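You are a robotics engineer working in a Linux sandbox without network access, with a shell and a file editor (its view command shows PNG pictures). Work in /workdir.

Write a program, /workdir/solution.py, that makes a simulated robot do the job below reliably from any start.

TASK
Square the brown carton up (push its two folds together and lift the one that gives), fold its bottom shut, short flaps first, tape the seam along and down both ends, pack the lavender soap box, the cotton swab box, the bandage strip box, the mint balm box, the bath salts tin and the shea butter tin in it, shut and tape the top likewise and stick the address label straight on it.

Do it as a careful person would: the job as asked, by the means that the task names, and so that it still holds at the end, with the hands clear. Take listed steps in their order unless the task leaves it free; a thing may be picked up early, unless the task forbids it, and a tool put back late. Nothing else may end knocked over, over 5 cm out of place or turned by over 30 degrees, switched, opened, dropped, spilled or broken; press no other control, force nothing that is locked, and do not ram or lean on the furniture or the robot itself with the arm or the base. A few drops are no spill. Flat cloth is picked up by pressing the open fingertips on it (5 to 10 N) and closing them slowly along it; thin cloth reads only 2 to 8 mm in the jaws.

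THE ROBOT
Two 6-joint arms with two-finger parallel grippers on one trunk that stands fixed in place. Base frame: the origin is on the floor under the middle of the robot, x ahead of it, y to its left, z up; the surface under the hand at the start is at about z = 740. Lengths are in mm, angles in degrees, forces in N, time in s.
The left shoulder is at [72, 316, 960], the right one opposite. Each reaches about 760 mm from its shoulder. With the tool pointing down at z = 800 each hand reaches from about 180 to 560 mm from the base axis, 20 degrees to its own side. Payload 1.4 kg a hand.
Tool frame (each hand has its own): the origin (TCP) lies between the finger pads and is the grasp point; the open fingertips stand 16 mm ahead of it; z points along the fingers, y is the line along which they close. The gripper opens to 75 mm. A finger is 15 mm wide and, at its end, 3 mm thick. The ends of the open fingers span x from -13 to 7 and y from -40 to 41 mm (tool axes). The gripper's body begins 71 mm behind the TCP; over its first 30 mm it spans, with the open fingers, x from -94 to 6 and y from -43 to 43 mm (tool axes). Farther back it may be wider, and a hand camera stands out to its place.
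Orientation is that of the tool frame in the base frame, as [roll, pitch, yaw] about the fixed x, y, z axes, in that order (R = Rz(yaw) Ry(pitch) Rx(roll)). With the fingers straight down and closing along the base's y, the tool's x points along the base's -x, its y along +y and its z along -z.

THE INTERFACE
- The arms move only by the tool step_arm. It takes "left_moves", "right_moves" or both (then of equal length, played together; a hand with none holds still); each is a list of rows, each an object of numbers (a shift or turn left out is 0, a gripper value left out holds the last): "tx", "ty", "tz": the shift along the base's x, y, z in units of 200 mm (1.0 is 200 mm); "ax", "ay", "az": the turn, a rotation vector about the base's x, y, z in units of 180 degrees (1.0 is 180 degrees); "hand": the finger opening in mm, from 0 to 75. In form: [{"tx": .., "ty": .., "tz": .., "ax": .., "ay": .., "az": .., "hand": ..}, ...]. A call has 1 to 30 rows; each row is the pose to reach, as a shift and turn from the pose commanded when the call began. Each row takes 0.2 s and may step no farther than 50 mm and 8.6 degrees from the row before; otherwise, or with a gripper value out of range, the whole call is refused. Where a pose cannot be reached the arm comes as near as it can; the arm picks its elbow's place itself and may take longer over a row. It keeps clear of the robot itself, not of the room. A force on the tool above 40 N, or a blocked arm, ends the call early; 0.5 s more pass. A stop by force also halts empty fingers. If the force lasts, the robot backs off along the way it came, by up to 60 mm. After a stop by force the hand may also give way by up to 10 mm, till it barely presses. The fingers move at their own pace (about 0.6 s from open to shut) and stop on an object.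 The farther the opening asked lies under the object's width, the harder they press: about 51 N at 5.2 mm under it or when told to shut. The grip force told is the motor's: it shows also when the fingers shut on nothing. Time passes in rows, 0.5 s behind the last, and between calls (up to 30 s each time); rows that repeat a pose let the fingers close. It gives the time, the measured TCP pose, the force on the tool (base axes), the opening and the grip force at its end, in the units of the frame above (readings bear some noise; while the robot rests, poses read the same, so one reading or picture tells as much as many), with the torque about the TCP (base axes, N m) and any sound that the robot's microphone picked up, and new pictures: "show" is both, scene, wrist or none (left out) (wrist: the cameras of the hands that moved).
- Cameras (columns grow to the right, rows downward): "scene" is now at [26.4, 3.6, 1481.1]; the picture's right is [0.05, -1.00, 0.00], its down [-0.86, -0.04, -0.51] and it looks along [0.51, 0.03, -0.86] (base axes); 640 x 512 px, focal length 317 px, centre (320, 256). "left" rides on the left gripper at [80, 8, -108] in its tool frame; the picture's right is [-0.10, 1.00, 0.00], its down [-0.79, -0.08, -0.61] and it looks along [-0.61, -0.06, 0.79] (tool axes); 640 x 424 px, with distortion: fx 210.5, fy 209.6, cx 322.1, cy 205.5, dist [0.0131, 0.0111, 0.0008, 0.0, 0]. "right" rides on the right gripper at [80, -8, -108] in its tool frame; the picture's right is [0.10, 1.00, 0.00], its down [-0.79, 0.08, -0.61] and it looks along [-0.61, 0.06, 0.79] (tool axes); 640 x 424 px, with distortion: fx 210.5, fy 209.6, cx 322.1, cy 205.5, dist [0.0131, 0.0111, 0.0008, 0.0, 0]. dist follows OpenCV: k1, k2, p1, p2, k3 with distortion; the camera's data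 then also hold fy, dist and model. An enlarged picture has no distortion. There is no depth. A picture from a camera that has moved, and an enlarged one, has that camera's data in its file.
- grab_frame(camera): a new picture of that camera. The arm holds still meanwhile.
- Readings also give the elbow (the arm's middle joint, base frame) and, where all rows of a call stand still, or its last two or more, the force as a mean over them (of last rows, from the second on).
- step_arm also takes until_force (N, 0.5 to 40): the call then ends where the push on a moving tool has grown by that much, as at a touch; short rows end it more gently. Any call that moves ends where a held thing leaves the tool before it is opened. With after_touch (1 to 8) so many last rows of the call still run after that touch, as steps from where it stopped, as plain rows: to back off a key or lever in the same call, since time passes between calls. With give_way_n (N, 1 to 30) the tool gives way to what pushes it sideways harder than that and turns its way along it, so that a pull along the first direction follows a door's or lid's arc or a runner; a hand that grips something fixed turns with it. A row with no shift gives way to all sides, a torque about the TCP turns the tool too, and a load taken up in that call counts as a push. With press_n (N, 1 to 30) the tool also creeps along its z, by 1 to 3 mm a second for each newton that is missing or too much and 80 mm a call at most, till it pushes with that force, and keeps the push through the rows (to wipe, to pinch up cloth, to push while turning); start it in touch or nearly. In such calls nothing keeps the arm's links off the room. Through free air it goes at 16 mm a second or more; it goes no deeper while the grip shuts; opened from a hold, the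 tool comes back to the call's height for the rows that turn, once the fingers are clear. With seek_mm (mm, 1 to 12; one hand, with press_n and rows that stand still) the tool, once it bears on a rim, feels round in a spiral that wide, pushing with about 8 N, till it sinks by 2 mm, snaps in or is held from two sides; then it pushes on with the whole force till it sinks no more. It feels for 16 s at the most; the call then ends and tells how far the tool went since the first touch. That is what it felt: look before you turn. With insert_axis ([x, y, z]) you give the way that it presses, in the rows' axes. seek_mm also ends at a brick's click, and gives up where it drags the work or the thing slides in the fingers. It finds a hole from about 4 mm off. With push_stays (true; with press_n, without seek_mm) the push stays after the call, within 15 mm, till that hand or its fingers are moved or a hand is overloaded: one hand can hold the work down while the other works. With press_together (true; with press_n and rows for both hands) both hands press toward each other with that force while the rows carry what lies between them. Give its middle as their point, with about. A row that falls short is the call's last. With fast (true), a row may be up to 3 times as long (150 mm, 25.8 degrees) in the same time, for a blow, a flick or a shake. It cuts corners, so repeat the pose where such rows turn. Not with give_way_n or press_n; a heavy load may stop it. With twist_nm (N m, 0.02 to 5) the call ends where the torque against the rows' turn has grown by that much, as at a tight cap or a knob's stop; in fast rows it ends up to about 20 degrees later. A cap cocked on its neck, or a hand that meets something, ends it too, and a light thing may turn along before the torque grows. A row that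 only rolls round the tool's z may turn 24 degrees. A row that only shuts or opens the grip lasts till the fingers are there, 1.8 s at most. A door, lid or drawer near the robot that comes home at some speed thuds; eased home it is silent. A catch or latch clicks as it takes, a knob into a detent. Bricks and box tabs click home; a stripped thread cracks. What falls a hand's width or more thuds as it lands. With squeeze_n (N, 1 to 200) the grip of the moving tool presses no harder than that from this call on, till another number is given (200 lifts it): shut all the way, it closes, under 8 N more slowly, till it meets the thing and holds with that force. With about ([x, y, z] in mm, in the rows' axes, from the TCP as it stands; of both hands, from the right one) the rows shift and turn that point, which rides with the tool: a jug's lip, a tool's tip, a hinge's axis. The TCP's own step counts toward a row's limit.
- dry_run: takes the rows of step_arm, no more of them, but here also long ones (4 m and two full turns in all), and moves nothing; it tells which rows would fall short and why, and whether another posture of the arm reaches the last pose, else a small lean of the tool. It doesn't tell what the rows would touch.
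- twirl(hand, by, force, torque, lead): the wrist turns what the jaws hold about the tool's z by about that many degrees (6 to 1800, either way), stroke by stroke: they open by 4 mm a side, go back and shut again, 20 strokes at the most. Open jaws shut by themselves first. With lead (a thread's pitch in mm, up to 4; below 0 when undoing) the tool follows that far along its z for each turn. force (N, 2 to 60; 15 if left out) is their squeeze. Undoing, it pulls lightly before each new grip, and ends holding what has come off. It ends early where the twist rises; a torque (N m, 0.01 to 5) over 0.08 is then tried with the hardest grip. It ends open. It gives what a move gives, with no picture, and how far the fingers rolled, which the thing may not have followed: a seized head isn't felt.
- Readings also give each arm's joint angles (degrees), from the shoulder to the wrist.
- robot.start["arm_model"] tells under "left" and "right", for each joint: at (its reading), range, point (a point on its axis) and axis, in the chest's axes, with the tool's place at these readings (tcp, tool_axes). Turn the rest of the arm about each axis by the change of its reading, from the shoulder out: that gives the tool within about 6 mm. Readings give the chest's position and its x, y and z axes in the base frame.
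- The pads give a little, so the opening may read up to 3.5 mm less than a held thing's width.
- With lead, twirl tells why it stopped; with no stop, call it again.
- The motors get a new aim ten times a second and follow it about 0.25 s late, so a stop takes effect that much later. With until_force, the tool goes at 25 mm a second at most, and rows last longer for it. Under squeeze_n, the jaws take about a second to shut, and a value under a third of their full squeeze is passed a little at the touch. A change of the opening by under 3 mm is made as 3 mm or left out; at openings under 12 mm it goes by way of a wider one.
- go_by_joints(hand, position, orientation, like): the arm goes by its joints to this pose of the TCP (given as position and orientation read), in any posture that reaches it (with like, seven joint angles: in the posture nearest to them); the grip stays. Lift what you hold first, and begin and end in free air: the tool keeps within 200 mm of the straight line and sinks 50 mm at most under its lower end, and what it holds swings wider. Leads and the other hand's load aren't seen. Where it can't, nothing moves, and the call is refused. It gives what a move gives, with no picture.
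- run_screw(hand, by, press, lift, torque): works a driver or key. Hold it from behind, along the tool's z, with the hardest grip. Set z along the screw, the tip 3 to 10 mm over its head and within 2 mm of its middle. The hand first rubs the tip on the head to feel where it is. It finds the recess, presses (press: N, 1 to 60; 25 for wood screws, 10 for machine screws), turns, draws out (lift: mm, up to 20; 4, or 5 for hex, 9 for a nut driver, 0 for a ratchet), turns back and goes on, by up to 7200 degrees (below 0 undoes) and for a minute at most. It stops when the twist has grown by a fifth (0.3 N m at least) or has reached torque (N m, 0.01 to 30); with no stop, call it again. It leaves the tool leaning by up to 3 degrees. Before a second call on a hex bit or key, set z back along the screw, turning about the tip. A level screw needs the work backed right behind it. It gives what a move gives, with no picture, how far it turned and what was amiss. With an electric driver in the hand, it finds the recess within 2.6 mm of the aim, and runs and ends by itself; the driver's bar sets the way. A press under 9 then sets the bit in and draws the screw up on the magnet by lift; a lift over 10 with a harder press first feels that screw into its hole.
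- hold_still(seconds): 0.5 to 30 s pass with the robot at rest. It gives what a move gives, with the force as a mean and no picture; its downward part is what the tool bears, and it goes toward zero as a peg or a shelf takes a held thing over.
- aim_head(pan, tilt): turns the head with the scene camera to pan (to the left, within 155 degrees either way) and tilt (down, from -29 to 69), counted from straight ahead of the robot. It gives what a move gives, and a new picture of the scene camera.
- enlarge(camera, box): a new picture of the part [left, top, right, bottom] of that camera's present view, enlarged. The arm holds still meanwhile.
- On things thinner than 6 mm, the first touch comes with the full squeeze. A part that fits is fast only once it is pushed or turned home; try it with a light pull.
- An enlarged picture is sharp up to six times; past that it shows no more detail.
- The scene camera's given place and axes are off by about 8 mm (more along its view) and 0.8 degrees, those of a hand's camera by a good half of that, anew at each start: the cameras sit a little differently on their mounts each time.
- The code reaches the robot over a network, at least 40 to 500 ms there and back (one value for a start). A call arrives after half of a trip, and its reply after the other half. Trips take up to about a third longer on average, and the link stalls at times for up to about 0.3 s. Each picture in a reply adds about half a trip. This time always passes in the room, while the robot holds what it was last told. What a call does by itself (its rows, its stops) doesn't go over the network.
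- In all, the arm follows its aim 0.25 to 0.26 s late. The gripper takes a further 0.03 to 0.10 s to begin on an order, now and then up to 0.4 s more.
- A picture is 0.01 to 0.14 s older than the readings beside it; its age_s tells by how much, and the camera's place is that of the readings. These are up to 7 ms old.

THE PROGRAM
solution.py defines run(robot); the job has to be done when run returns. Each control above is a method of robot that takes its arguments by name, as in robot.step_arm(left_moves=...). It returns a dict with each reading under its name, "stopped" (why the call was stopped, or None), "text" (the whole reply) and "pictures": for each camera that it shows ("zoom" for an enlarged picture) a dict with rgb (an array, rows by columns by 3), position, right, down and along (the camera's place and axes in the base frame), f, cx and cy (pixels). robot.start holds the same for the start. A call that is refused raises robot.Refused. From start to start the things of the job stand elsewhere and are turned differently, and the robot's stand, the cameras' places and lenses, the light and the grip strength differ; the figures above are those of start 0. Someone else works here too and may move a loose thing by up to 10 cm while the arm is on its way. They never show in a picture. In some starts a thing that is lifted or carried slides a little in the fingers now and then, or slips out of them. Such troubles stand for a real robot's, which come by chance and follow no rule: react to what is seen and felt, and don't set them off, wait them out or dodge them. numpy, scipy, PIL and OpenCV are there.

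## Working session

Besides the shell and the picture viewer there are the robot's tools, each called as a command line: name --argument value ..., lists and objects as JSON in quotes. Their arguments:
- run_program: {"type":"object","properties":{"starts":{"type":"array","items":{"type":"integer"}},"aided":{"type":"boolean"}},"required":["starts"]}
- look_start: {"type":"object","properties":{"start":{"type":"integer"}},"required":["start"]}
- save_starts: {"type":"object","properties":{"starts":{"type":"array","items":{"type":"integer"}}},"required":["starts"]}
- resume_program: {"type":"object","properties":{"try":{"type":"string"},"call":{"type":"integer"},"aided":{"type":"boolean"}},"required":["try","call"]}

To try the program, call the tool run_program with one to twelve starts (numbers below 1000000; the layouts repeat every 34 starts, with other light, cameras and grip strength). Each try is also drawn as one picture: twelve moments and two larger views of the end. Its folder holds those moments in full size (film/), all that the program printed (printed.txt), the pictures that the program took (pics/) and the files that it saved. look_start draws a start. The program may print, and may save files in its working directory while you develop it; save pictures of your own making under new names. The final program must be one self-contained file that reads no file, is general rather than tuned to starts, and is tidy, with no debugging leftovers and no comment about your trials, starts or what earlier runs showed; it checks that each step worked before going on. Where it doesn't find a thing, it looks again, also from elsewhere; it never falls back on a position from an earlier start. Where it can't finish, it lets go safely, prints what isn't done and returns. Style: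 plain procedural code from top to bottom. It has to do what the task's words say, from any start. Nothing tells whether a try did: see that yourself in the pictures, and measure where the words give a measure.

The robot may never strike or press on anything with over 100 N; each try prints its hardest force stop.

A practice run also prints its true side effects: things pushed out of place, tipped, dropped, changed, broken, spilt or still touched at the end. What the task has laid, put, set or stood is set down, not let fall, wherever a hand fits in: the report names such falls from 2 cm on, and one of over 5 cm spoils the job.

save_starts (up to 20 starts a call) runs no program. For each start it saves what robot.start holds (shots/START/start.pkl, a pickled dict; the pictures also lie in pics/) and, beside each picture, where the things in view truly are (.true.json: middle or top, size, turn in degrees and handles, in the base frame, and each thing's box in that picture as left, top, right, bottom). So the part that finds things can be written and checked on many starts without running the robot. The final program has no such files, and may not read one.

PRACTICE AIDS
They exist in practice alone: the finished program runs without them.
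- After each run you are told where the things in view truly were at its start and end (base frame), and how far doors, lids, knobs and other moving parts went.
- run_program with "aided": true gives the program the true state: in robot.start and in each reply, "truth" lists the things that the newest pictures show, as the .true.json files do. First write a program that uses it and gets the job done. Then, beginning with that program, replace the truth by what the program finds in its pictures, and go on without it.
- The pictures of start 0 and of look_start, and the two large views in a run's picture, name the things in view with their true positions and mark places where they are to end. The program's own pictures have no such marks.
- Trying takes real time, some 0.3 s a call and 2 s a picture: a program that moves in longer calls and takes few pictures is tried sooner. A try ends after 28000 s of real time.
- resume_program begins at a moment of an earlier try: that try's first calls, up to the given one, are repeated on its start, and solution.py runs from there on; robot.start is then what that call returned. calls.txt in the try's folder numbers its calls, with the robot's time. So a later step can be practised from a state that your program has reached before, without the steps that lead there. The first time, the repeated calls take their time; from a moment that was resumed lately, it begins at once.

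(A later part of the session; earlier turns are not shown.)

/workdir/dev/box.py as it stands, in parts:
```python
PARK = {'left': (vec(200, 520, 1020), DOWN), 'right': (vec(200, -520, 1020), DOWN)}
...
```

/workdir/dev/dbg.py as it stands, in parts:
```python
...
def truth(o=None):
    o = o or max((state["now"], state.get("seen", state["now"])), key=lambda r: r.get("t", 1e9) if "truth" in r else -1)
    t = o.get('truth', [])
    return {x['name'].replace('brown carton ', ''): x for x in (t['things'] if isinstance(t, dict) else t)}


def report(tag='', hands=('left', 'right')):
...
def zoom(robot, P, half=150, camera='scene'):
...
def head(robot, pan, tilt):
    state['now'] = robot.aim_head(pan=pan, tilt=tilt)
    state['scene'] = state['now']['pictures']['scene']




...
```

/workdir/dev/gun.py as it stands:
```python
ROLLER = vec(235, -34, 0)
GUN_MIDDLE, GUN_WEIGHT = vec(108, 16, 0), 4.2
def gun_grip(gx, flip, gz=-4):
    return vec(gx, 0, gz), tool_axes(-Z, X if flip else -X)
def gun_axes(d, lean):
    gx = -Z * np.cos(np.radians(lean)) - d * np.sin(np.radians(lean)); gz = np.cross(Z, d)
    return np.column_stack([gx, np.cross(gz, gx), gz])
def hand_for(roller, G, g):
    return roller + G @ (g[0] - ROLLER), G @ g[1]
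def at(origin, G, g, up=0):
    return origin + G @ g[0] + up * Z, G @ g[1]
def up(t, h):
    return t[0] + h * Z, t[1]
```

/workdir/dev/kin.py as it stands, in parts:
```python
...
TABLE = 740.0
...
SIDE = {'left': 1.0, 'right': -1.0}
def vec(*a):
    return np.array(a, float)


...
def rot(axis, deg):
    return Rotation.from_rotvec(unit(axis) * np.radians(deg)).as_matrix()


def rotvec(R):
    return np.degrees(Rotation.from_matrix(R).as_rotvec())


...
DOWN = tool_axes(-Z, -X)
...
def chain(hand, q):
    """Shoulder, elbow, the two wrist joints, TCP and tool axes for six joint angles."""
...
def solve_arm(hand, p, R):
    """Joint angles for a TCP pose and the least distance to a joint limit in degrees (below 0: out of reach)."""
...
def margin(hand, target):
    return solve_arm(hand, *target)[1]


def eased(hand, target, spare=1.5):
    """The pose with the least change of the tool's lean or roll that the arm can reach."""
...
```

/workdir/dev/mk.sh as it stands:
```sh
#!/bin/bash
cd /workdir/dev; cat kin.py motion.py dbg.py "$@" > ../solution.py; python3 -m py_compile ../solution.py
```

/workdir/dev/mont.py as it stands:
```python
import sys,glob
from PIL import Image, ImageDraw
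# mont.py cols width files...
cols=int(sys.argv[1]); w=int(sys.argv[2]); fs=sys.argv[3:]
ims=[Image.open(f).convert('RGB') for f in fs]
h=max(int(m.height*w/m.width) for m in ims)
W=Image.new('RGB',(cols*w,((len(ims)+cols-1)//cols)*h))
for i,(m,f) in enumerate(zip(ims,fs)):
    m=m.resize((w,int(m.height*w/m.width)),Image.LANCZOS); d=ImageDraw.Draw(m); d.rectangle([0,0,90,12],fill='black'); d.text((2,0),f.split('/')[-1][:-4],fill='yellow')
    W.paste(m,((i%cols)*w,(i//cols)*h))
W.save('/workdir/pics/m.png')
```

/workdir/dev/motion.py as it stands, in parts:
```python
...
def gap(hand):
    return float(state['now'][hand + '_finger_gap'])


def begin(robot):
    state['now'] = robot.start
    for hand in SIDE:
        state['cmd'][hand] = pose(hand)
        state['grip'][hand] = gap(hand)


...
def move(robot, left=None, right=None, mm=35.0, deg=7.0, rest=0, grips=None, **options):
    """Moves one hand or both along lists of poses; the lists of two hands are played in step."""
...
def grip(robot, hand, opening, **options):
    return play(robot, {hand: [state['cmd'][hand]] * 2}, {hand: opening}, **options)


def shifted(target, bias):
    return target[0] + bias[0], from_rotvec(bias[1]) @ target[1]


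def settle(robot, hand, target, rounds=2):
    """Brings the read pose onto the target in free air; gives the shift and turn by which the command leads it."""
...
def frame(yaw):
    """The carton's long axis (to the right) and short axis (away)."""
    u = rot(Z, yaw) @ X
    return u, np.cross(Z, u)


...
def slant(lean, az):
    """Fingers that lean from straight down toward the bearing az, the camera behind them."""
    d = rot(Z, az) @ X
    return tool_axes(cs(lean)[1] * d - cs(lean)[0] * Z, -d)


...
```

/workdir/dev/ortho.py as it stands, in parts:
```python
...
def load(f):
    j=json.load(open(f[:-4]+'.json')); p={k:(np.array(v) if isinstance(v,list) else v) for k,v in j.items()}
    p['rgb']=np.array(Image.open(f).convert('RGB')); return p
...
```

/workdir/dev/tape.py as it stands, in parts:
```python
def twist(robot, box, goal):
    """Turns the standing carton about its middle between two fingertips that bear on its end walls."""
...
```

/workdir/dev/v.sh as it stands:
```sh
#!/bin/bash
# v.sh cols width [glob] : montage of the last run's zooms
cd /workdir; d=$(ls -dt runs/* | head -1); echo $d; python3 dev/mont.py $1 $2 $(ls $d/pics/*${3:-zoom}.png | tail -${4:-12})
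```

```bash
cd /workdir; cat > dev/lay2.py <<'E'
import json,numpy as np,glob
L={}
for s in range(0,34):
    T={}
    for f in glob.glob(f'/workdir/shots/{s}/pics/*.true.json'):
        d=json.load(open(f)); d=d['things'] if isinstance(d,dict) else d
        for x in d: T[x['name']]=x
    L[s]=T
if __name__=='__main__':
  for s,T in L.items():
    c=T.get('brown carton'); l=T.get('address label'); b=T.get('toiletries work board')
    it={k.split()[0][:4]:v for k,v in T.items() if k.endswith(('box','tin'))}
    print(s,'c',c and [int(a) for a in c['centre'][:2]],c and int(c['yaw']),'lab',l and [int(a) for a in l['centre'][:2]],'board',b and [int(a) for a in b['centre'][:2]],b and int(b['yaw']),' '.join(f"{k}{int(v['centre'][0])},{int(v['centre'][1])},{int(v['yaw'])}" for k,v in it.items() if k in('lave','mint','shea')))
  print(L[25]['lavender soap box'], L[25]['bath salts tin'])
E
python3 dev/lay2.py; cat dev/col.py
```

```text
0 c [428, 104] -101 lab [480, -398] board None None lave505,297,178 mint397,385,178 shea400,465,178
1 c [471, 85] -90 lab [530, -398] board None None lave694,523,-75 mint642,394,-75 shea564,373,-75
2 c [354, 52] -82 lab [430, -448] board [493, 371] -55 lave536,467,-55 mint529,328,-55 shea463,283,-55
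3 c [368, 70] -81 lab [464, -433] board None None lave381,326,94 mint458,441,94 shea538,447,94
4 c [409, 44] -67 lab [530, -498] board None None lave583,429,-71 mint540,297,-71 shea464,270,-71
5 c [402, 27] -91 lab [466, -440] board [441, 329] 141 lave427,224,141 mint395,360,141 shea446,422,141
6 c [428, 27] -101 lab [430, -448] board None None lave435,251,143 mint399,385,143 shea447,449,143
7 c [515, 59] -96 lab [530, -448] board [486, 393] -92 lave578,444,-92 mint489,337,-92 shea409,340,-92
8 c [481, 98] -107 lab [480, -398] board None None lave414,524,7 mint534,453,7 shea543,374,7
9 c None None lab [568, -371] board None None lave557,363,73 mint671,443,73 shea747,419,73
10 c [361, 68] -87 lab [469, -420] board [429, 367] -18 lave404,469,-18 mint483,355,-18 shea459,279,-18
11 c None None lab [561, -426] board [528, 396] 110 lave463,313,110 mint505,446,110 shea580,473,110
12 c [418, 114] -91 lab [480, -348] board None None lave471,393,122 mint484,532,122 shea551,574,122
13 c [370, -15] -90 lab [430, -498] board None None lave489,405,-47 mint501,267,-47 shea443,212,-47
14 c [517, 58] -66 lab [565, -434] board [501, 366] 169 lave537,267,169 mint446,372,169 shea462,450,169
15 c [376, 0] -77 lab [418, -492] board None None lave419,401,15 mint547,348,15 shea568,271,15
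16 c [495, 135] -78 lab [512, -378] board None None lave505,339,93 mint584,454,93 shea664,458,93
17 c None None lab [464, -390] board [442, 450] 96 lave358,386,96 mint431,504,96 shea510,512,96
18 c [408, 16] -90 lab [465, -442] board [453, 341] -74 lave524,419,-74 mint473,290,-74 shea396,267,-74
19 c [401, -7] -97 lab [411, -474] board None None lave529,397,-59 mint513,259,-59 shea445,218,-59
20 c [410, 165] -82 lab [515, -350] board None None lave407,557,15 mint535,503,15 shea555,426,15
21 c None None lab [515, -330] board [475, 439] -121 lave581,439,-121 mint451,389,-121 shea383,430,-121
22 c [387, 159] -98 lab [414, -377] board None None lave392,369,105 mint445,497,105 shea523,518,105
23 c [421, 135] -90 lab [480, -348] board None None lave510,561,-76 mint455,433,-76 shea377,413,-76
24 c [379, 62] -71 lab [462, -427] board None None lave456,446,15 mint584,391,15 shea604,314,15
25 c [318, -38] -85 lab [430, -498] board [423, 275] 5 lave360,359,5 mint477,285,5 shea485,205,5
26 c None None lab [566, -317] board None None lave746,421,-146 mint607,430,-146 shea563,496,-146
27 c [480, 42] -76 lab [520, -426] board None None lave582,294,169 mint491,399,169 shea507,477,169
28 c [501, 24] -97 lab [593, -451] board None None lave563,250,-169 mint439,312,-169 shea424,391,-169
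29 c [473, 119] -97 lab [580, -398] board None None lave454,342,88 mint542,449,88 shea622,446,88
30 c [421, -15] -90 lab [480, -498] board None None lave437,325,77 mint545,413,77 shea622,395,77
31 c [489, 49] -83 lab [565, -426] board None None lave468,294,102 mint529,420,102 shea607,436,102
32 c [397, 156] -85 lab [464, -380] board [395, 447] -174 lave459,363,-174 mint341,436,-174 shea333,516,-174
33 c [494, 15] -113 lab [530, -498] board None None lave526,218,116 mint554,354,116 shea626,389,116
{'name': 'lavender soap box', 'centre': [360.0, 359.0, 763.0], 'size': [75.0, 50.0, 28.0], 'yaw': 5.0, 'tilt': 0, 'foot_top_z': [749.0, 777.0], 'box': [408, 92, 463, 154]} {'name': 'bath salts tin', 'centre': [375.0, 195.0, 773.0], 'size': [46.0, 46.0, 48.0], 'yaw': 5.0, 'tilt': 0, 'foot_top_z': [749.0, 797.0], 'box': [303, 119, 337, 161]}
exec(open('/workdir/dev/kin.py').read())
def tip_pose(tip, R, off=(0, 0, 16)):
    return tip - R @ vec(*off), R
exec(open('/workdir/dev/box.py').read())
exec(open('/workdir/dev/gun.py').read())
def seg(a,b,r,name,n=7):
    return [(a+(b-a)*t,r,name) for t in np.linspace(0,1,n)]
def arm(hand,target):
    q,m=solve_arm(hand,*target); sh,el,w1,w2,p,R=chain(hand,q)
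    T=lambda *a: p+R@vec(*a)
    S=seg(sh,el,45,'upper')+seg(el,w1,44,'fore',8)+seg(w1,w2,38,'wrist',3)+seg(w2,T(-43,0,-100),32,'hand',3)
    S+=[(T(x,y,-82),24,'body') for x in (-75,-45,-15) for y in (-22,22)]+[(T(80,0,-108),17,'cam'),(T(35,0,-112),7,'cam'),(T(0,0,8),9,'tip'),(T(-12,0,-18),17,'finger'),(T(-25,0,-45),26,'finger')]
    return S,m
def gun(roller,G):
    T=lambda *a: roller+G@(vec(*a)-ROLLER)
    return [(T(129+30*np.cos(a),27+30*np.sin(a),0),27,'roll') for a in np.arange(8)*np.pi/4]+seg(T(-50,0,0),T(60,0,0),20,'handle',5)+[(T(235,-34,z),14,'roller') for z in (-15,15)]+[(T(195,0,0),30,'neck')]
def clear(A,B):
    a=np.array([s[0] for s in A]); b=np.array([s[0] for s in B])
    D=np.linalg.norm(a[:,None]-b[None],axis=2)-np.array([s[1] for s in A])[:,None]-np.array([s[1] for s in B])[None]
    i,j=np.unravel_index(D.argmin(),D.shape)
    return D[i,j],A[i][2],B[j][2]
g=gun_grip(60,True)
def right(c,u,along,h,lean):
    G=gun_axes(-u,lean); r=c+along*u+h*Z
    S,m=arm('right',hand_for(r,G,g))
    return S+gun(r,G),m
```

```bash
cd /workdir/dev
cat > pack.py <<'E'
ITEMS = {'lavender soap box': (75, 50, 28), 'cotton swab box': (75, 50, 30), 'bandage strip box': (70, 45, 26),
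         'mint balm box': (70, 40, 34), 'bath salts tin': (46, 46, 48), 'shea butter tin': (50, 50, 34)}
SLOTS = ((1, 1), (-1, -1), (1, -1), (-1, 1), (0, 1), (0, -1))
BOARD, FLOOR, RIM = TABLE + 9, TABLE + 8, TABLE + 172


def hold_height(size):
    return max(size[2] - 12, 24)


def way_in(box, size, slot, lean):
    """The left hand's poses from above the open carton down to the place of an item, the heel and the camera passing the rim one by one."""
    (c, yaw), (end, row) = box, slot
    u, v = frame(yaw)
    ahead = (end or 1) * u
    low = FLOOR + hold_height(size) + 6
    across = 67 - size[1] / 2 - 5

    def at(along, side, z, tilt):
        R = rot(np.cross(-Z, row * v), tilt) @ slant(lean, np.degrees(np.arctan2(ahead[1], ahead[0])))
        return vec(*c[:2], z) + along * ahead + side * row * v, R
    if end:
        last = 104 - size[0] / 2 - 5
        way = [(35, 0, RIM + 50, 0), (35, 0, RIM + 18, 0), (57, 0, RIM - 14, 0), (57, 0, RIM - 40, 0), (42, 6, RIM - 75, 4),
               (44, across - 6, low + 38, 14), (54, across, low + 14, 15), (last, across, low, 15)]
    else:
        way = [(-12, 0, RIM + 55, 0), (-12, 0, RIM - 60, 0), (6, 8, RIM - 84, 6), (4, across - 4, low + 42, 14), (0, across, low + 20, 15), (0, across, low, 15)]
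    return [at(*w) for w in way]


def grasp_poses(place, size, lean):
    """The poses in which the left hand could hold an item: across a box, or from any side on a tin."""
    p, yaw = place
    round_one = size[0] == size[1]
    bearings = np.arange(0, 360, 15) if round_one else (yaw, yaw + 180)
    return [(vec(*p[:2], BOARD + hold_height(size)) - (0 if round_one else 5) * frame(b)[0], slant(lean, b)) for b in bearings]
E
cat > t15.py <<'E'
exec(open('kin.py').read()); exec(open('motion.py').read()); exec(open('pack.py').read())
from lay2 import L
for c in ((357,-8),(380,-28),(420,-28),(483,19),(455,36),(380,120),(456,153)):
    az=np.degrees(np.arctan2(c[1]-300,c[0]-60))
    for d in (-100,-90,-80,-70):
        r=[]
        for size,slot in zip(ITEMS.values(),SLOTS):
            m=[margin('left',t) for t in way_in((vec(*c,0),az+d),size,slot,35 if slot[0] else 0)]
            r.append((round(m[0]),round(min(m[1:]))))
        print(c,round(az+d),r)
for s,T in L.items():
    r=[]
    for (k,size),slot in zip(ITEMS.items(),SLOTS):
        if k not in T: r.append('?'); continue
        t=T[k]
        r.append([round(max(margin('left',g) for g in grasp_poses((t['centre'],t['yaw']),size,l))) for l in ((35,47) if slot[0] else (0,18))])
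    if any(x!='?' and x[0]<4 for x in r): print(s,r)
E
python3 t15.py
```

```text
(357, -8) -146 [(-6, 2), (13, 20), (-6, 2), (13, 20), (4, 22), (4, 18)]
(357, -8) -136 [(3, 11), (3, 11), (3, 11), (3, 11), (3, 28), (3, 17)]
(357, -8) -126 [(13, 20), (-6, 2), (13, 20), (-6, 2), (2, 27), (2, 16)]
(357, -8) -116 [(21, 29), (-15, -7), (21, 29), (-15, -7), (1, 27), (1, 15)]
(380, -28) -146 [(-17, -6), (7, 15), (-17, -6), (7, 15), (-3, 22), (-3, 12)]
(380, -28) -136 [(-4, 5), (-4, 5), (-4, 5), (-4, 5), (-5, 23), (-5, 10)]
(380, -28) -126 [(7, 15), (-17, -6), (7, 15), (-17, -6), (-7, 22), (-7, 9)]
(380, -28) -116 [(17, 24), (-30, -17), (17, 24), (-30, -17), (-11, 21), (-11, 7)]
(420, -28) -142 [(-23, -20), (-6, 6), (-23, -20), (-6, 6), (-16, 18), (-16, 4)]
(420, -28) -132 [(-17, -7), (-17, -7), (-17, -7), (-17, -7), (-16, 16), (-16, 0)]
(420, -28) -122 [(-6, 6), (-23, -20), (-6, 6), (-23, -20), (-16, 12), (-16, -3)]
(420, -28) -112 [(5, 14), (-29, -26), (5, 14), (-29, -26), (-19, 9), (-19, -11)]
(483, 19) -134 [(-31, -22), (-15, -6), (-31, -22), (-15, -6), (-22, 6), (-22, -9)]
(483, 19) -124 [(-23, -15), (-23, -15), (-23, -15), (-23, -15), (-25, 3), (-25, -12)]
(483, 19) -114 [(-15, -6), (-31, -22), (-15, -6), (-31, -22), (-28, -1), (-28, -14)]
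(483, 19) -104 [(-7, 2), (-38, -29), (-7, 2), (-38, -29), (-31, -4), (-31, -18)]
(455, 36) -134 [(-24, -15), (1, 11), (-24, -15), (1, 11), (-12, 21), (-12, 8)]
(455, 36) -124 [(-16, -1), (-16, -1), (-16, -1), (-16, -1), (-17, 19), (-17, 5)]
(455, 36) -114 [(1, 11), (-24, -15), (1, 11), (-24, -15), (-16, 18), (-16, 3)]
(455, 36) -104 [(12, 21), (-29, -26), (12, 21), (-29, -26), (-16, 16), (-16, 1)]
(380, 120) -129 [(3, 10), (19, 26), (3, 10), (19, 26), (12, 23), (12, 23)]
(380, 120) -119 [(11, 18), (11, 18), (11, 18), (11, 18), (11, 33), (11, 27)]
(380, 120) -109 [(19, 26), (3, 10), (19, 26), (3, 10), (11, 35), (11, 26)]
(380, 120) -99 [(27, 34), (-4, 0), (27, 34), (-4, 0), (10, 35), (10, 26)]
(456, 153) -120 [(-5, 3), (13, 21), (-5, 3), (13, 21), (5, 22), (5, 19)]
(456, 153) -110 [(4, 12), (4, 12), (4, 12), (4, 12), (4, 29), (4, 18)]
(456, 153) -100 [(13, 21), (-5, 3), (13, 21), (-5, 3), (3, 28), (3, 17)]
(456, 153) -90 [(22, 29), (-14, -5), (22, 29), (-14, -5), (2, 28), (2, 16)]
1 [[-95, -98], [-96, -99], [-39, -42], [-39, -42], [16, 34], [15, 34]]
4 [[-7, -11], [-6, -2], [26, 19], [42, 39], [46, 63], [45, 69]]
9 [[43, 43], [20, 35], [-12, -5], [-32, -19], [-57, -63], [-84, -91]]
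11 [[39, 34], [19, 11], [37, 33], [21, 14], [-6, -2], [-1, 8]]
12 [[41, 37], [22, 14], [32, 34], [23, 16], [-17, -14], [-9, -1]]
16 [[20, 13], [37, 33], [-7, -13], [-1, 1], [-33, -35], [-39, -43]]
24 [[52, 40], [69, 70], [52, 40], [69, 70], [37, 62], [2, 11]]
26 [[-46, -19], [17, 43], [-24, 5], [44, 68], [-53, -59], [2, 13]]
27 [[72, 68], [50, 39], [57, 71], [60, 48], [-14, -12], [27, 52]]
29 [[26, 19], [45, 42], [27, 21], [34, 39], [-7, 0], [-15, -14]]
30 [[37, 31], [55, 44], [35, 30], [47, 43], [3, 14], [-10, -7]]
31 [[33, 27], [20, 12], [31, 27], [22, 15], [-11, -8], [-10, -2]]
33 [[58, 47], [46, 42], [23, 37], [40, 41], [-33, -37], [-13, -9]]
```

```bash
cd /workdir/dev; cat > t15.py <<'E'
exec(open('kin.py').read()); exec(open('motion.py').read()); exec(open('pack.py').read())
np.set_printoptions(suppress=True,linewidth=200)
for c in ((357,-8),(400,-28),(460,19)):
    az=np.degrees(np.arctan2(c[1]-300,c[0]-60))
    for d in (-90,):
        for size,slot in zip(ITEMS.values(),SLOTS):
            w=way_in((vec(*c,0),az+d),size,slot,35 if slot[0] else 0)
            print(c,slot,[round(margin('left',t)) for t in w],'lean',[round(np.linalg.norm(rotvec(eased('left',t)[1]@t[1].T))) for t in w], solve_arm('left',*w[0])[0].round(0), solve_arm('left',*w[-1])[0].round(0))
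E
python3 t15.py
```

```text
(357, -8) (1, 1) [3, 11, 20, 25, 25, 25, 27, 28] lean [0, 0, 0, 0, 0, 0, 0, 0] [ 43.  38.  60.  85.  55. -94.] [ 46.  43.  97.  25.  55. -90.]
(357, -8) (-1, -1) [3, 11, 20, 25, 25, 17, 22, 25] lean [0, 0, 0, 0, 0, 0, 0, 0] [ 49.  38.  60.  85. 125.  94.] [ 46.  52.  79.  63. 125.  90.]
(357, -8) (1, -1) [3, 11, 20, 25, 25, 18, 22, 25] lean [0, 0, 0, 0, 0, 0, 0, 0] [ 43.  38.  60.  85.  55. -94.] [ 47.  51.  81.  63.  55. -89.]
(357, -8) (-1, 1) [3, 11, 20, 25, 25, 25, 27, 29] lean [0, 0, 0, 0, 0, 0, 0, 0] [ 49.  38.  60.  85. 125.  94.] [ 45.  44.  95.  26. 125.  89.]
(357, -8) (0, 1) [3, 28, 35, 34, 34, 34] lean [0, 0, 0, 0, 0, 0] [ 50.  37.  58.  85.  90. -86.] [ 52.  41.  95.  29.  92. -84.]
(357, -8) (0, -1) [3, 28, 24, 17, 20, 23] lean [0, 0, 0, 0, 0, 0] [ 50.  37.  58.  85.  90. -86.] [ 52.  52.  78.  65.  89. -84.]
(400, -28) (1, 1) [-12, 0, 11, 17, 25, 26, 27, 28] lean [5, 1, 0, 0, 0, 0, 0, 0] [ 41.  57.  25. 100.  55. -94.] [ 44.  51.  81.  33.  55. -90.]
(400, -28) (-1, -1) [-12, 0, 11, 17, 15, 6, 11, 14] lean [4, 1, 0, 0, 0, 0, 0, 0] [ 47.  57.  25. 100. 125.  94.] [ 44.  63.  58.  74. 125.  90.]
(400, -28) (1, -1) [-12, 0, 11, 17, 15, 7, 12, 15] lean [5, 1, 0, 0, 0, 0, 0, 0] [ 41.  57.  25. 100.  55. -94.] [ 44.  62.  60.  73.  55. -89.]
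(400, -28) (-1, 1) [-12, 0, 11, 17, 25, 26, 27, 29] lean [4, 1, 0, 0, 0, 0, 0, 0] [ 47.  57.  25. 100. 125.  94.] [ 43.  52.  79.  34. 125.  89.]
(400, -28) (0, 1) [-17, 20, 34, 34, 33, 33] lean [4, 0, 0, 0, 0, 0] [ 48.  61.  14. 105.  90. -86.] [ 49.  50.  79.  36.  91. -85.]
(400, -28) (0, -1) [-17, 20, 14, 6, 9, 12] lean [4, 0, 0, 0, 0, 0] [ 48.  61.  14. 105.  90. -86.] [ 49.  64.  56.  76.  89. -85.]
(460, 19) (1, 1) [-17, -9, 6, 12, 24, 26, 27, 28] lean [7, 3, 0, 0, 0, 0, 0, 0] [ 32.  63.  14. 105.  55. -94.] [ 35.  55.  74.  36.  55. -90.]
(460, 19) (-1, -1) [-17, -9, 6, 12, 11, 0, 6, 9] lean [7, 3, 0, 0, 0, 1, 0, 0] [ 38.  63.  14. 105. 125.  94.] [ 35.  68.  47.  79. 125.  90.]
(460, 19) (1, -1) [-17, -9, 6, 12, 11, 1, 7, 10] lean [7, 3, 0, 0, 0, 1, 0, 0] [ 32.  63.  14. 105.  55. -94.] [ 36.  67.  49.  78.  55. -89.]
(460, 19) (-1, 1) [-17, -9, 6, 12, 24, 26, 27, 29] lean [7, 3, 0, 0, 0, 0, 0, 0] [ 38.  63.  14. 105. 125.  94.] [ 35.  56.  72.  37. 125.  89.]
(460, 19) (0, 1) [-16, 15, 29, 33, 33, 33] lean [7, 0, 0, 0, 0, 0] [ 39.  62.  14. 104.  90. -86.] [ 40.  54.  72.  40.  91. -85.]
(460, 19) (0, -1) [-16, 15, 7, 0, 3, 7] lean [7, 0, 0, 1, 0, 0] [ 39.  62.  14. 104.  90. -86.] [ 40.  69.  44.  81.  89. -85.]
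```

```bash
cd /workdir/dev; cat >> pack.py <<'E'


def lean_needed(hand, target):
    easier = eased(hand, target, 3)
    return np.linalg.norm(rotvec(easier[1] @ target[1].T)) if margin(hand, easier) >= 3 else 90


def pack_item(robot, name, place, box, slot):
    size, lean = ITEMS[name], 35 if slot[0] else 0
    g = max(grasp_poses(place, size, lean), key=lambda g: min(margin('left', up(g, 70)), 20) - 0.02 * abs(solve_arm('left', *g)[0][5]))
    move(robot, left=[up(g, 190), up(g, 70)], grips={'left': size[1] + 24}, rest=1)
    bias = settle(robot, 'left', up(g, 70), 1)
    move(robot, left=shifted(g, bias), mm=12, rest=1); report('at', ['left'])
    grip(robot, 'left', 0, squeeze_n=12); report('gripped', ['left'])
    see('gripped', g[0], 130)
    way = way_in(box, size, slot, lean)
    move(robot, left=up(g, 60), mm=12)
    move(robot, left=[(vec(*g[0][:2], RIM + 60), g[1]), way[0]], rest=1)
    bias = settle(robot, 'left', eased('left', way[0]), 1)
    move(robot, left=[shifted(w, bias) for w in way[1:]], mm=10, deg=4, rest=1); report('in', ['left'])
    see('in', box[0] + 100 * Z, 200); print(truth().get(name))
    grip(robot, 'left', gap('left') + 10)
    move(robot, left=[shifted(up(way[-1], 22), bias)] + [shifted(w, bias) for w in way[-3::-1]], mm=14, deg=5)
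    move(robot, left=(vec(300, 330, RIM + 70), DOWN))
E
cat > e20.py <<'E'
ROBOT = []
def see(tag, P, half=200):
    zoom(ROBOT[0], P, half)
def where():
    c = truth()['brown carton']; u, v = frame(c['yaw']); return vec(*c['centre'][:2], TABLE) - 77 * v, c['yaw']
def run(robot):
    begin(robot); ROBOT.append(robot)
    head(robot, 0, 58)
    T = truth()
    c, yaw = where()
    carry(robot, (c, yaw), (vec(360, -5, TABLE), -136))
    move(robot, **PARK)
    see('', c + 100 * Z)
    for (name, size), slot in zip(ITEMS.items(), SLOTS):
        box = where(); print(name, box)
        pack_item(robot, name, (T[name]['centre'], T[name]['yaw']), box, slot)
        see('', box[0] + 100 * Z); t = truth().get(name)
        if t: print('  ->', ((t['centre'] - where()[0]) @ np.column_stack([*frame(where()[1]), Z])).round(0), t['yaw'] - where()[1], t['tilt'])
E
cat >> pack.py <<'E'


def carry(robot, box, goal):
    """Slides the open carton along the table, a hand on each short flap."""
    (c0, yaw0), (c1, yaw1) = box, goal

    def at(hand, t, h):
        c, (u, v) = c0 + (c1 - c0) * t, frame(yaw0 + (yaw1 - yaw0) * t)
        return vec(*c[:2], RIM + h) - 112 * SIDE[hand] * u, slant(22, yaw0 + (yaw1 - yaw0) * t + 90)
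    print([[round(margin(h, at(h, a, -18))) for a in (0, 1)] for h in SIDE])
    move(robot, **{h: [at(h, 0, 80), at(h, 0, 40)] for h in SIDE}, grips={'left': 50, 'right': 50})
    move(robot, **{h: at(h, 0, -18) for h in SIDE}, mm=12, rest=1)
    move(robot, **{h: at(h, 0, -18) for h in SIDE}, grips={'left': 0, 'right': 0}, squeeze_n=20, rest=7); report('held')
    move(robot, **{h: [at(h, t, -14) for t in np.linspace(0, 1, 6)] for h in SIDE}, mm=10, deg=3, rest=2); report('carried')
    move(robot, **{h: at(h, 1, -18) for h in SIDE}, grips={'left': 40, 'right': 40}, rest=4)
    move(robot, **{h: at(h, 1, 70) for h in SIDE}, mm=20)
E
./mk.sh box.py gun.py tape.py pack.py e20.py; tail -3 ../runs/058_start25/calls.txt
```

```text
207 406.3 s step_arm
208 410.6 s step_arm
209 410.8 s enlarge
```

resume_program --try "058_start25" --call 208 --aided true

```text
start 25: the program ran to its end; ended at 625 s after 93 calls; force stops 1, the hardest at 60 N; side effects: none; picture: runs/059_start25/film.png
truly, at the start (base frame, mm): brown carton middle [318.0, -38.0, 742.0], turned -85.0 degrees; lavender soap box middle [360.0, 359.0, 763.0], turned 5.0 degrees; brown carton inside top [276.0, -41.0, 818.0], turned -85.0 degrees; cotton swab box middle [470.0, 369.0, 764.0], turned 5.0 degrees; bandage strip box middle [368.0, 275.0, 762.0], turned 5.0 degrees; mint balm box middle [477.0, 285.0, 766.0], turned 5.0 degrees; bath salts tin middle [375.0, 195.0, 773.0], turned 5.0 degrees; shea butter tin middle [485.0, 205.0, 766.0], turned 5.0 degrees; address label middle [430.0, -498.0, 824.0], turned -90.0 degrees; toiletries work board middle [423.0, 275.0, 744.0], turned 5.0 degrees; brown carton front bottom flap middle [232.0, -45.0, 742.0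], turned to 0.0 degrees (shut 90.0, open 0.0); brown carton left bottom flap middle [233.0, -10.0, 748.0], turned to 0.0 degrees (shut 90.0, open 0.0); brown carton left wall middle [315.0, -3.0, 748.0], turned to 2.0 degrees (shut 90.0, open 0.0); brown carton back bottom flap middle [244.0, -194.0, 751.0], turned to 0.0 degrees (shut 90.0, open 0.0); brown carton back wall middle [330.0, -187.0, 751.0], turned to 178.0 degrees (shut 90.0, open 0.0); brown carton front top flap middle [404.0, -31.0, 742.0], turned to 0.0 degrees (shut 90.0, open 0.0)
truly, at the end (base frame, mm): brown carton middle [464.0, -33.0, 790.0], turned -124.0 degrees; lavender soap box middle [402.0, -75.0, 761.0], turned -126.0 degrees; brown carton inside top [401.0, 10.0, 748.0], turned -124.0 degrees; cotton swab box middle [410.0, 344.0, 764.0], turned -8.0 degrees; bandage strip box middle [346.0, -25.0, 760.0], turned -113.0 degrees; mint balm box middle [465.0, 42.0, 764.0], turned 51.0 degrees; bath salts tin middle [375.0, 195.0, 773.0], turned 5.0 degrees; shea butter tin middle [382.0, 30.0, 761.0], turned -106.0 degrees; address label middle [430.0, -498.0, 824.0], turned -90.0 degrees; toiletries work board middle [423.0, 275.0, 744.0], turned 5.0 degrees; red tape gun middle [305.0, -416.0, 778.0], turned -87.0 degrees; brown carton left top flap middle [462.0, 101.0, 872.0], turned to -1.3 degrees (shut 90.0, open 0.0); brown carton back top flap middle [334.0, 47.0, 876.0], turned to 0.5 degrees (shut 90.0, open 0.0); brown carton left wall middle [461.0, 100.0, 790.0], turned to 87.5 degrees (shut 90.0, open 0.0); brown carton back wall middle [333.0, 47.0, 790.0], turned to 92.5 degrees (shut 90.0, open 0.0); label feeder middle [456.0, -498.0, 786.0], turned -90.0 degrees
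truly, parts that move: brown carton front bottom flap turns from 90 (shut) to 0 (open) degrees: 0 at the start, 0 to 90.2 on the way, 90.1 at the end; brown carton left bottom flap turns from 90 (shut) to 0 (open) degrees: 0 at the start, 0 to 90 on the way, 89.8 at the end; brown carton left wall turns from 90 (shut) to 0 (open) degrees: 2 at the start, 2 to 87.5 on the way, 87.5 at the end; brown carton back bottom flap turns from 90 (shut) to 0 (open) degrees: 0 at the start, 0 to 90.3 on the way, 90.1 at the end; brown carton back wall turns from 90 (shut) to 0 (open) degrees: 178 at the start, 92.5 to 178 on the way, 92.5 at the end; brown carton front top flap turns from 90 (shut) to 0 (open) degrees: 0 at the start, -12.6 to 1.2 on the way, -0.7 at the end; brown carton right wall turns from 90 (shut) to 0 (open) degrees: 87.5 at the start, 87.5 to 87.5 on the way, 87.5 at the end; brown carton right bottom flap turns from 90 (shut) to 0 (open) degrees: 90 at the start, 89.8 to 90 on the way, 89.8 at the end
ipped | l p[466. 368. 771.] e[-3.  1.  3.] a[-0.  0. -0.] F[-1. -0.  1.] g0
[490.0] in | l p[408.  45. 787.] e[ 20. -29.  12.] a[-7. -6. -0.] F[-2. -2.  9.] g0
{'name': 'cotton swab box', 'centre': [410.0, 344.0, 764.0], 'size': [75.0, 50.0, 30.0], 'yaw': -8.0, 'tilt': 0, 'foot_top_z': [749.0, 779.0]}
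  -> [-268. -200.   24.] 125.0 0
bandage strip box (array([373.68576498,  11.51387372, 740.        ]), -133.0)
[504.2] at | l p[362. 274. 772.] e[-2.  0.  3.] a[-0.  1. -0.] F[-0. -0.  2.] g69
[506.9] gripped | l p[362. 274. 771.] e[-2.  1.  3.] a[-0.  0.  0.] F[ 0.  0. -0.] g45
[521.3] in | l p[335. -34. 787.] e[ 33. -22.  12.] a[-6. -7.  1.] F[ 4.  2. 11.] g45
{'name': 'bandage strip box', 'centre': [341.0, -25.0, 782.0], 'size': [70.0, 45.0, 26.0], 'yaw': -131.0, 'tilt': 7, 'foot_top_z': [766.0, 798.0]}
  -> [ 56. -25.  20.] 13.0 0
mint balm box (array([382.68576498,  12.51387372, 740.        ]), -133.0)
[537.4] at | l p[473. 286. 772.] e[-4.  2.  2.] a[-0.  1. -0.] F[-2. -0.  1.] g64
[540.1] gripped | l p[475. 286. 772.] e[-2.  3.  3.] a[-0.  0. -0.] F[-0. -1.  3.] g39
[551.8] in | l p[457.  33. 781.] e[-3.  2.  4.] a[-0.  0. -0.] F[ 0. -2.  2.] g39
{'name': 'mint balm box', 'centre': [466.0, 44.0, 776.0], 'size': [70.0, 40.0, 34.0], 'yaw': 51.0, 'tilt': 16, 'foot_top_z': [752.0, 800.0]}
  -> [-63.  36.  24.] 175.0 0
bath salts tin (array([402.92529259,  12.1653856 , 740.        ]), -125.0)
[565.1] at | l p[368. 187. 857.] e[0. 0. 0.] a[0. 0. 0.] F[-2.  4. 13.] g70 STOP stopped in row 3 (left hand): the force on the tool passed its limit at 60 N (the readings are from after the stop); the commanded pose is now the measured one
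[570.2] gripped | l p[371. 189. 851.] e[ 3.  2. -6.] a[ 1. -1.  0.] F[-3.  1. -1.] g1
[583.0] in | l p[435. -10. 791.] e[ 3.  3. -4.] a[-1. -1.  0.] F[-0. -1.  2.] g1
{'name': 'bath salts tin', 'centre': [375.0, 195.0, 773.0], 'size': [46.0, 46.0, 48.0], 'yaw': 5.0, 'tilt': 0, 'foot_top_z': [749.0, 797.0]}
  -> [-139. -124.   33.] 129.0 0
shea butter tin (array([400.16410691,  10.05785357, 740.        ]), -124.0)
[599.3] at | l p[486. 205. 773.] e[ 3.  2. -4.] a[ 2. -1.  0.] F[ 0. -0.  1.] g74
[602.0] gripped | l p[487. 204. 771.] e[ 4.  2. -6.] a[ 1. -1.  0.] F[-4.  1.  0.] g48
[615.2] in | l p[392.   8. 785.] e[ 26. -21.   1.] a[-7. -7.  0.] F[-2.  1.  9.] g48
{'name': 'shea butter tin', 'centre': [397.0, 18.0, 784.0], 'size': [50.0, 50.0, 34.0], 'yaw': -104.0, 'tilt': 9, 'foot_top_z': [763.0, 805.0]}
  -> [ -6. -26.  21.] 18.0 0
```

```bash
cd /workdir/dev; ./v.sh 5 320 zoom 20; cut -c1-220 ../runs/059_start25/printed.txt | head -24
```

```text
runs/059_start25
[[51, 46], [41, 23]]
[421.9] held | l p[399.  93. 897.] e[-4. -1.  3.] a[-1.  1. -1.] F[ 3. -3.  1.] g3 | r p[ 316. -107.  895.] e[4. 3. 1.] a[ 1. -1.  0.] F[2. 2. 0.] g3
[424.7] carried | l p[437.  73. 901.] e[-3.  1.  3.] a[-0.  0. -0.] F[-4.  1. -1.] g3 | r p[281. -82. 898.] e[1. 1. 0.] a[1. 0. 1.] F[-1. -1. -0.] g3
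lavender soap box (array([361.61083537,  -4.51130547, 740.        ]), -134.0)
[438.3] at | l p[355. 359. 773.] e[-2.  2.  2.] a[-1.  0.  0.] F[ 0. -0.  2.] g74
[440.8] gripped | l p[355. 359. 773.] e[-1.  2.  2.] a[-0.  0.  0.] F[0. 0. 0.] g52
[455.7] in | l p[344. -75. 780.] e[-2.  3.  3.] a[ 1. -0.  0.] F[ 1. -1.  1.] g51
{'name': 'lavender soap box', 'centre': [344.0, -63.0, 765.0], 'size': [75.0, 50.0, 28.0], 'yaw': -133.0, 'tilt': 10, 'foot_top_z': [747.0, 784.0]}
  -> [67. 31. 21.] 2.0 0
cotton swab box (array([369.55277785,   5.44722215, 740.        ]), -135.0)
[472.0] at | l p[466. 367. 772.] e[-3.  1.  3.] a[-0.  0. -0.] F[-1.  0.  1.] g74
[477.7] gripped | l p[466. 368. 771.] e[-3.  1.  3.] a[-0.  0. -0.] F[-1. -0.  1.] g0
[490.0] in | l p[408.  45. 787.] e[ 20. -29.  12.] a[-7. -6. -0.] F[-2. -2.  9.] g0
{'name': 'cotton swab box', 'centre': [410.0, 344.0, 764.0], 'size': [75.0, 50.0, 30.0], 'yaw': -8.0, 'tilt': 0, 'foot_top_z': [749.0, 779.0]}
  -> [-268. -200.   24.] 125.0 0
bandage strip box (array([373.68576498,  11.51387372, 740.        ]), -133.0)
[504.2] at | l p[362. 274. 772.] e[-2.  0.  3.] a[-0.  1. -0.] F[-0. -0.  2.] g69
[506.9] gripped | l p[362. 274. 771.] e[-2.  1.  3.] a[-0.  0.  0.] F[ 0.  0. -0.] g45
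[521.3] in | l p[335. -34. 787.] e[ 33. -22.  12.] a[-6. -7.  1.] F[ 4.  2. 11.] g45
{'name': 'bandage strip box', 'centre': [341.0, -25.0, 782.0], 'size': [70.0, 45.0, 26.0], 'yaw': -131.0, 'tilt': 7, 'foot_top_z': [766.0, 798.0]}
  -> [ 56. -25.  20.] 13.0 0
mint balm box (array([382.68576498,  12.51387372, 740.        ]), -133.0)
[537.4] at | l p[473. 286. 772.] e[-4.  2.  2.] a[-0.  1. -0.] F[-2. -0.  1.] g64
[540.1] gripped | l p[475. 286. 772.] e[-2.  3.  3.] a[-0.  0. -0.] F[-0. -1.  3.] g39
```

View /workdir/pics/m.png

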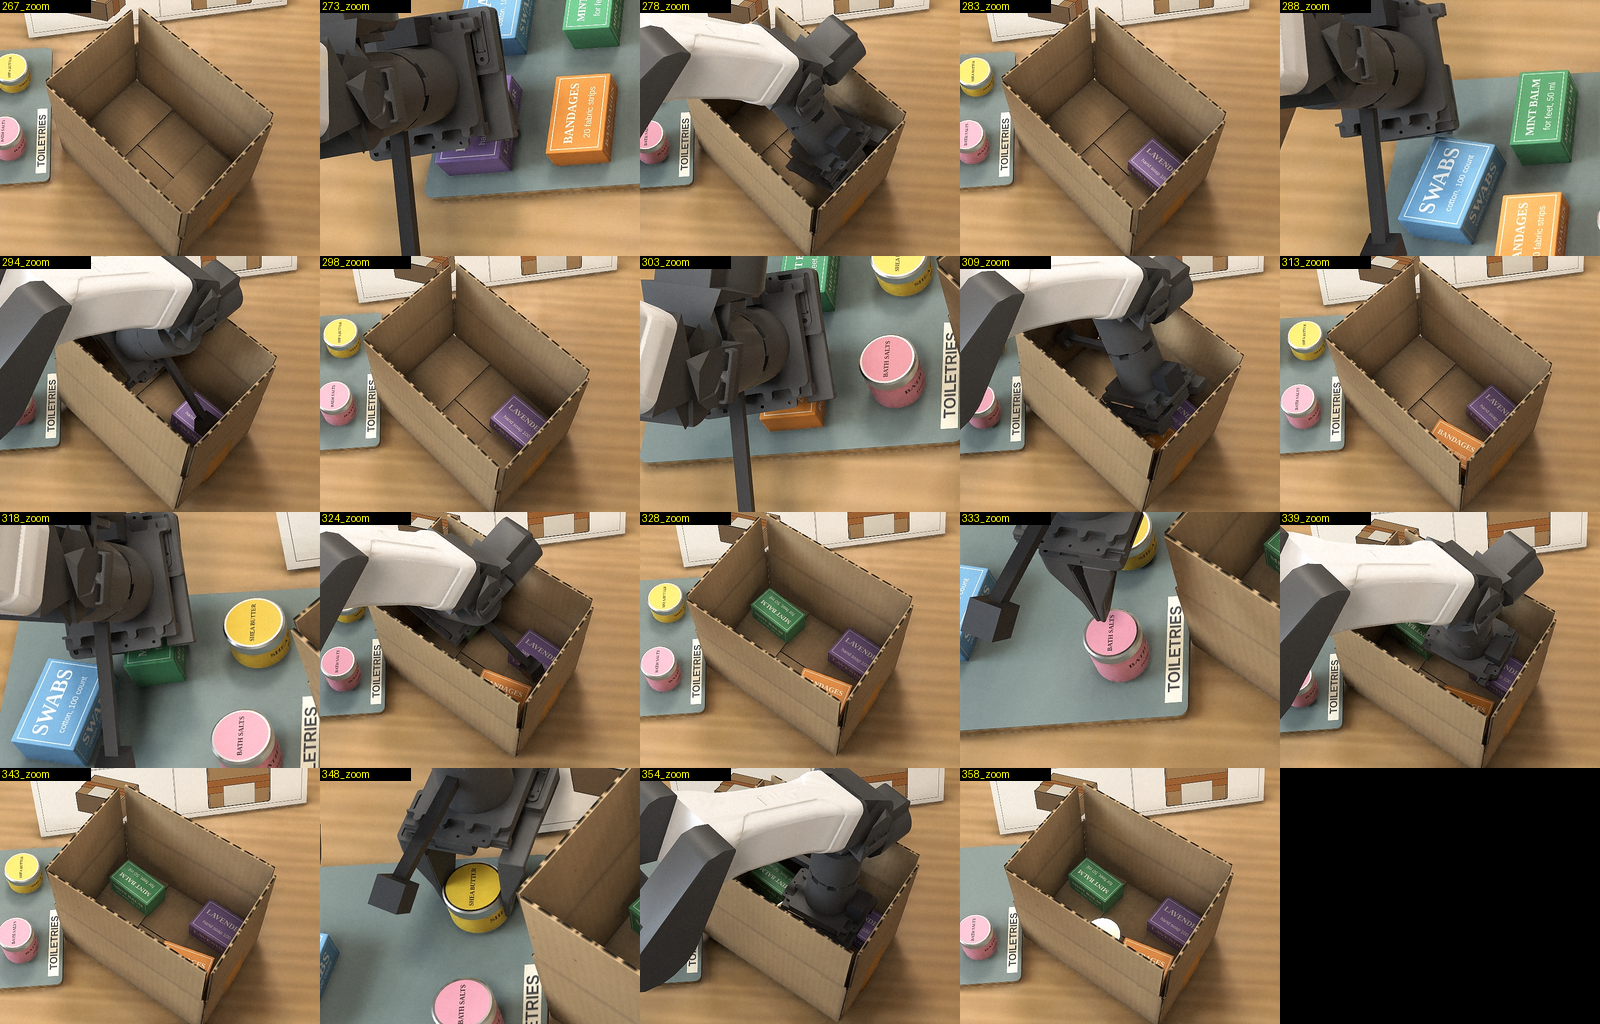

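```bash
cd /workdir; python3 - <<'E'
exec(open('dev/kin.py').read())
import json
from PIL import Image, ImageDraw
out=[]
for n in ('309','324'):
    im=Image.open(f'runs/059_start25/pics/{n}_zoom.png').convert('RGB'); out.append(im)
    print(json.load(open(f'runs/059_start25/pics/{n}_zoom.json')))
W=Image.new('RGB',(1280,512)); W.paste(out[0],(0,0)); W.paste(out[1],(640,0)); W.save('pics/m.png')
E
ls runs/059_start25/film | head -20
```

```text
{'position': [28.1, 0.3, 1483.0], 'right': [0.0007, -1.0, 0.0002], 'down': [-0.8486, -0.0007, -0.529], 'along': [0.529, 0.0002, -0.8486], 'f': 1164.4, 'cx': 340.1, 'cy': 182.9, 'age_s': 0.028}
{'position': [28.3, 0.0, 1483.0], 'right': [0.0007, -1.0, 0.0], 'down': [-0.8487, -0.0006, -0.5289], 'along': [0.5289, 0.0004, -0.8487], 'f': 1171.1, 'cx': 342.1, 'cy': 195.3, 'age_s': 0.039}
00_338s.png
01_358s.png
02_378s.png
03_398s.png
04_412s.png
05_435s.png
06_490s.png
07_516s.png
08_545s.png
09_577s.png
10_609s.png
11_625s.png
```

View /workdir/pics/m.png

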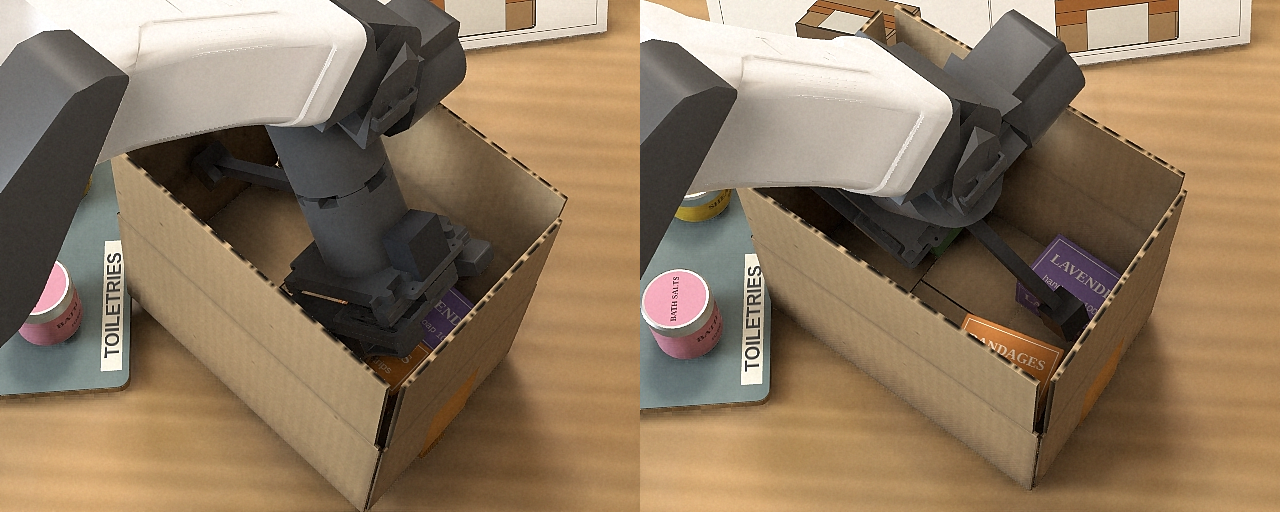

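```bash
cd /workdir/dev; cat > t16.py <<'E'
exec(open('kin.py').read()); exec(open('motion.py').read()); exec(open('pack.py').read())
import json
np.set_printoptions(suppress=True,linewidth=200)
cam=json.load(open('../runs/059_start25/pics/324_zoom.json'))
w=way_in((vec(383,12.5,740),-133),ITEMS['mint balm box'],(-1,1),35)[-1]
q=solve_arm('left',vec(457,33,781),w[1])[0]
sh,el,w1,w2,p,R=chain('left',q)
A=rot(Z,-q[0])@rot(Y,q[1]+q[2]+q[3])
print(q,w1,w2)
for px in ((378,12),(420,38),(445,85),(395,128),(310,75),(372,108)):
    d=vec(*cam['along'])+vec(*cam['right'])*(px[0]-cam['cx'])/cam['f']+vec(*cam['down'])*(px[1]-cam['cy'])/cam['f']
    o=A.T@(vec(*cam['position'])-w2); d=A.T@d
    print(px,[ (o+d*(z-o[2])/d[2]).round(0) for z in (-30,-15,15)])
E
python3 t16.py
```

```text
[ 40.92363422  43.73824182  94.61150862  25.2649218  124.43829242  87.56797414] [ 369.92197865   31.31331373 1007.54865018] [385.63090325  17.69447032 936.84188394]
(378, 12) [array([-88.,  17., -30.]), array([-93.,  24., -15.]), array([-102.,   38.,   15.])]
(420, 38) [array([-89., -12., -30.]), array([-93.,  -6., -15.]), array([-103.,    6.,   15.])]
(445, 85) [array([-75., -41., -30.]), array([-79., -35., -15.]), array([-88., -24.,  15.])]
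(395, 128) [array([-40., -34., -30.]), array([-43., -29., -15.]), array([-50., -17.,  15.])]
(310, 75) [array([-37.,  24., -30.]), array([-40.,  31., -15.]), array([-47.,  45.,  15.])]
(372, 108) [array([-42., -17., -30.]), array([-45., -11., -15.]), array([-52.,   1.,  15.])]
```

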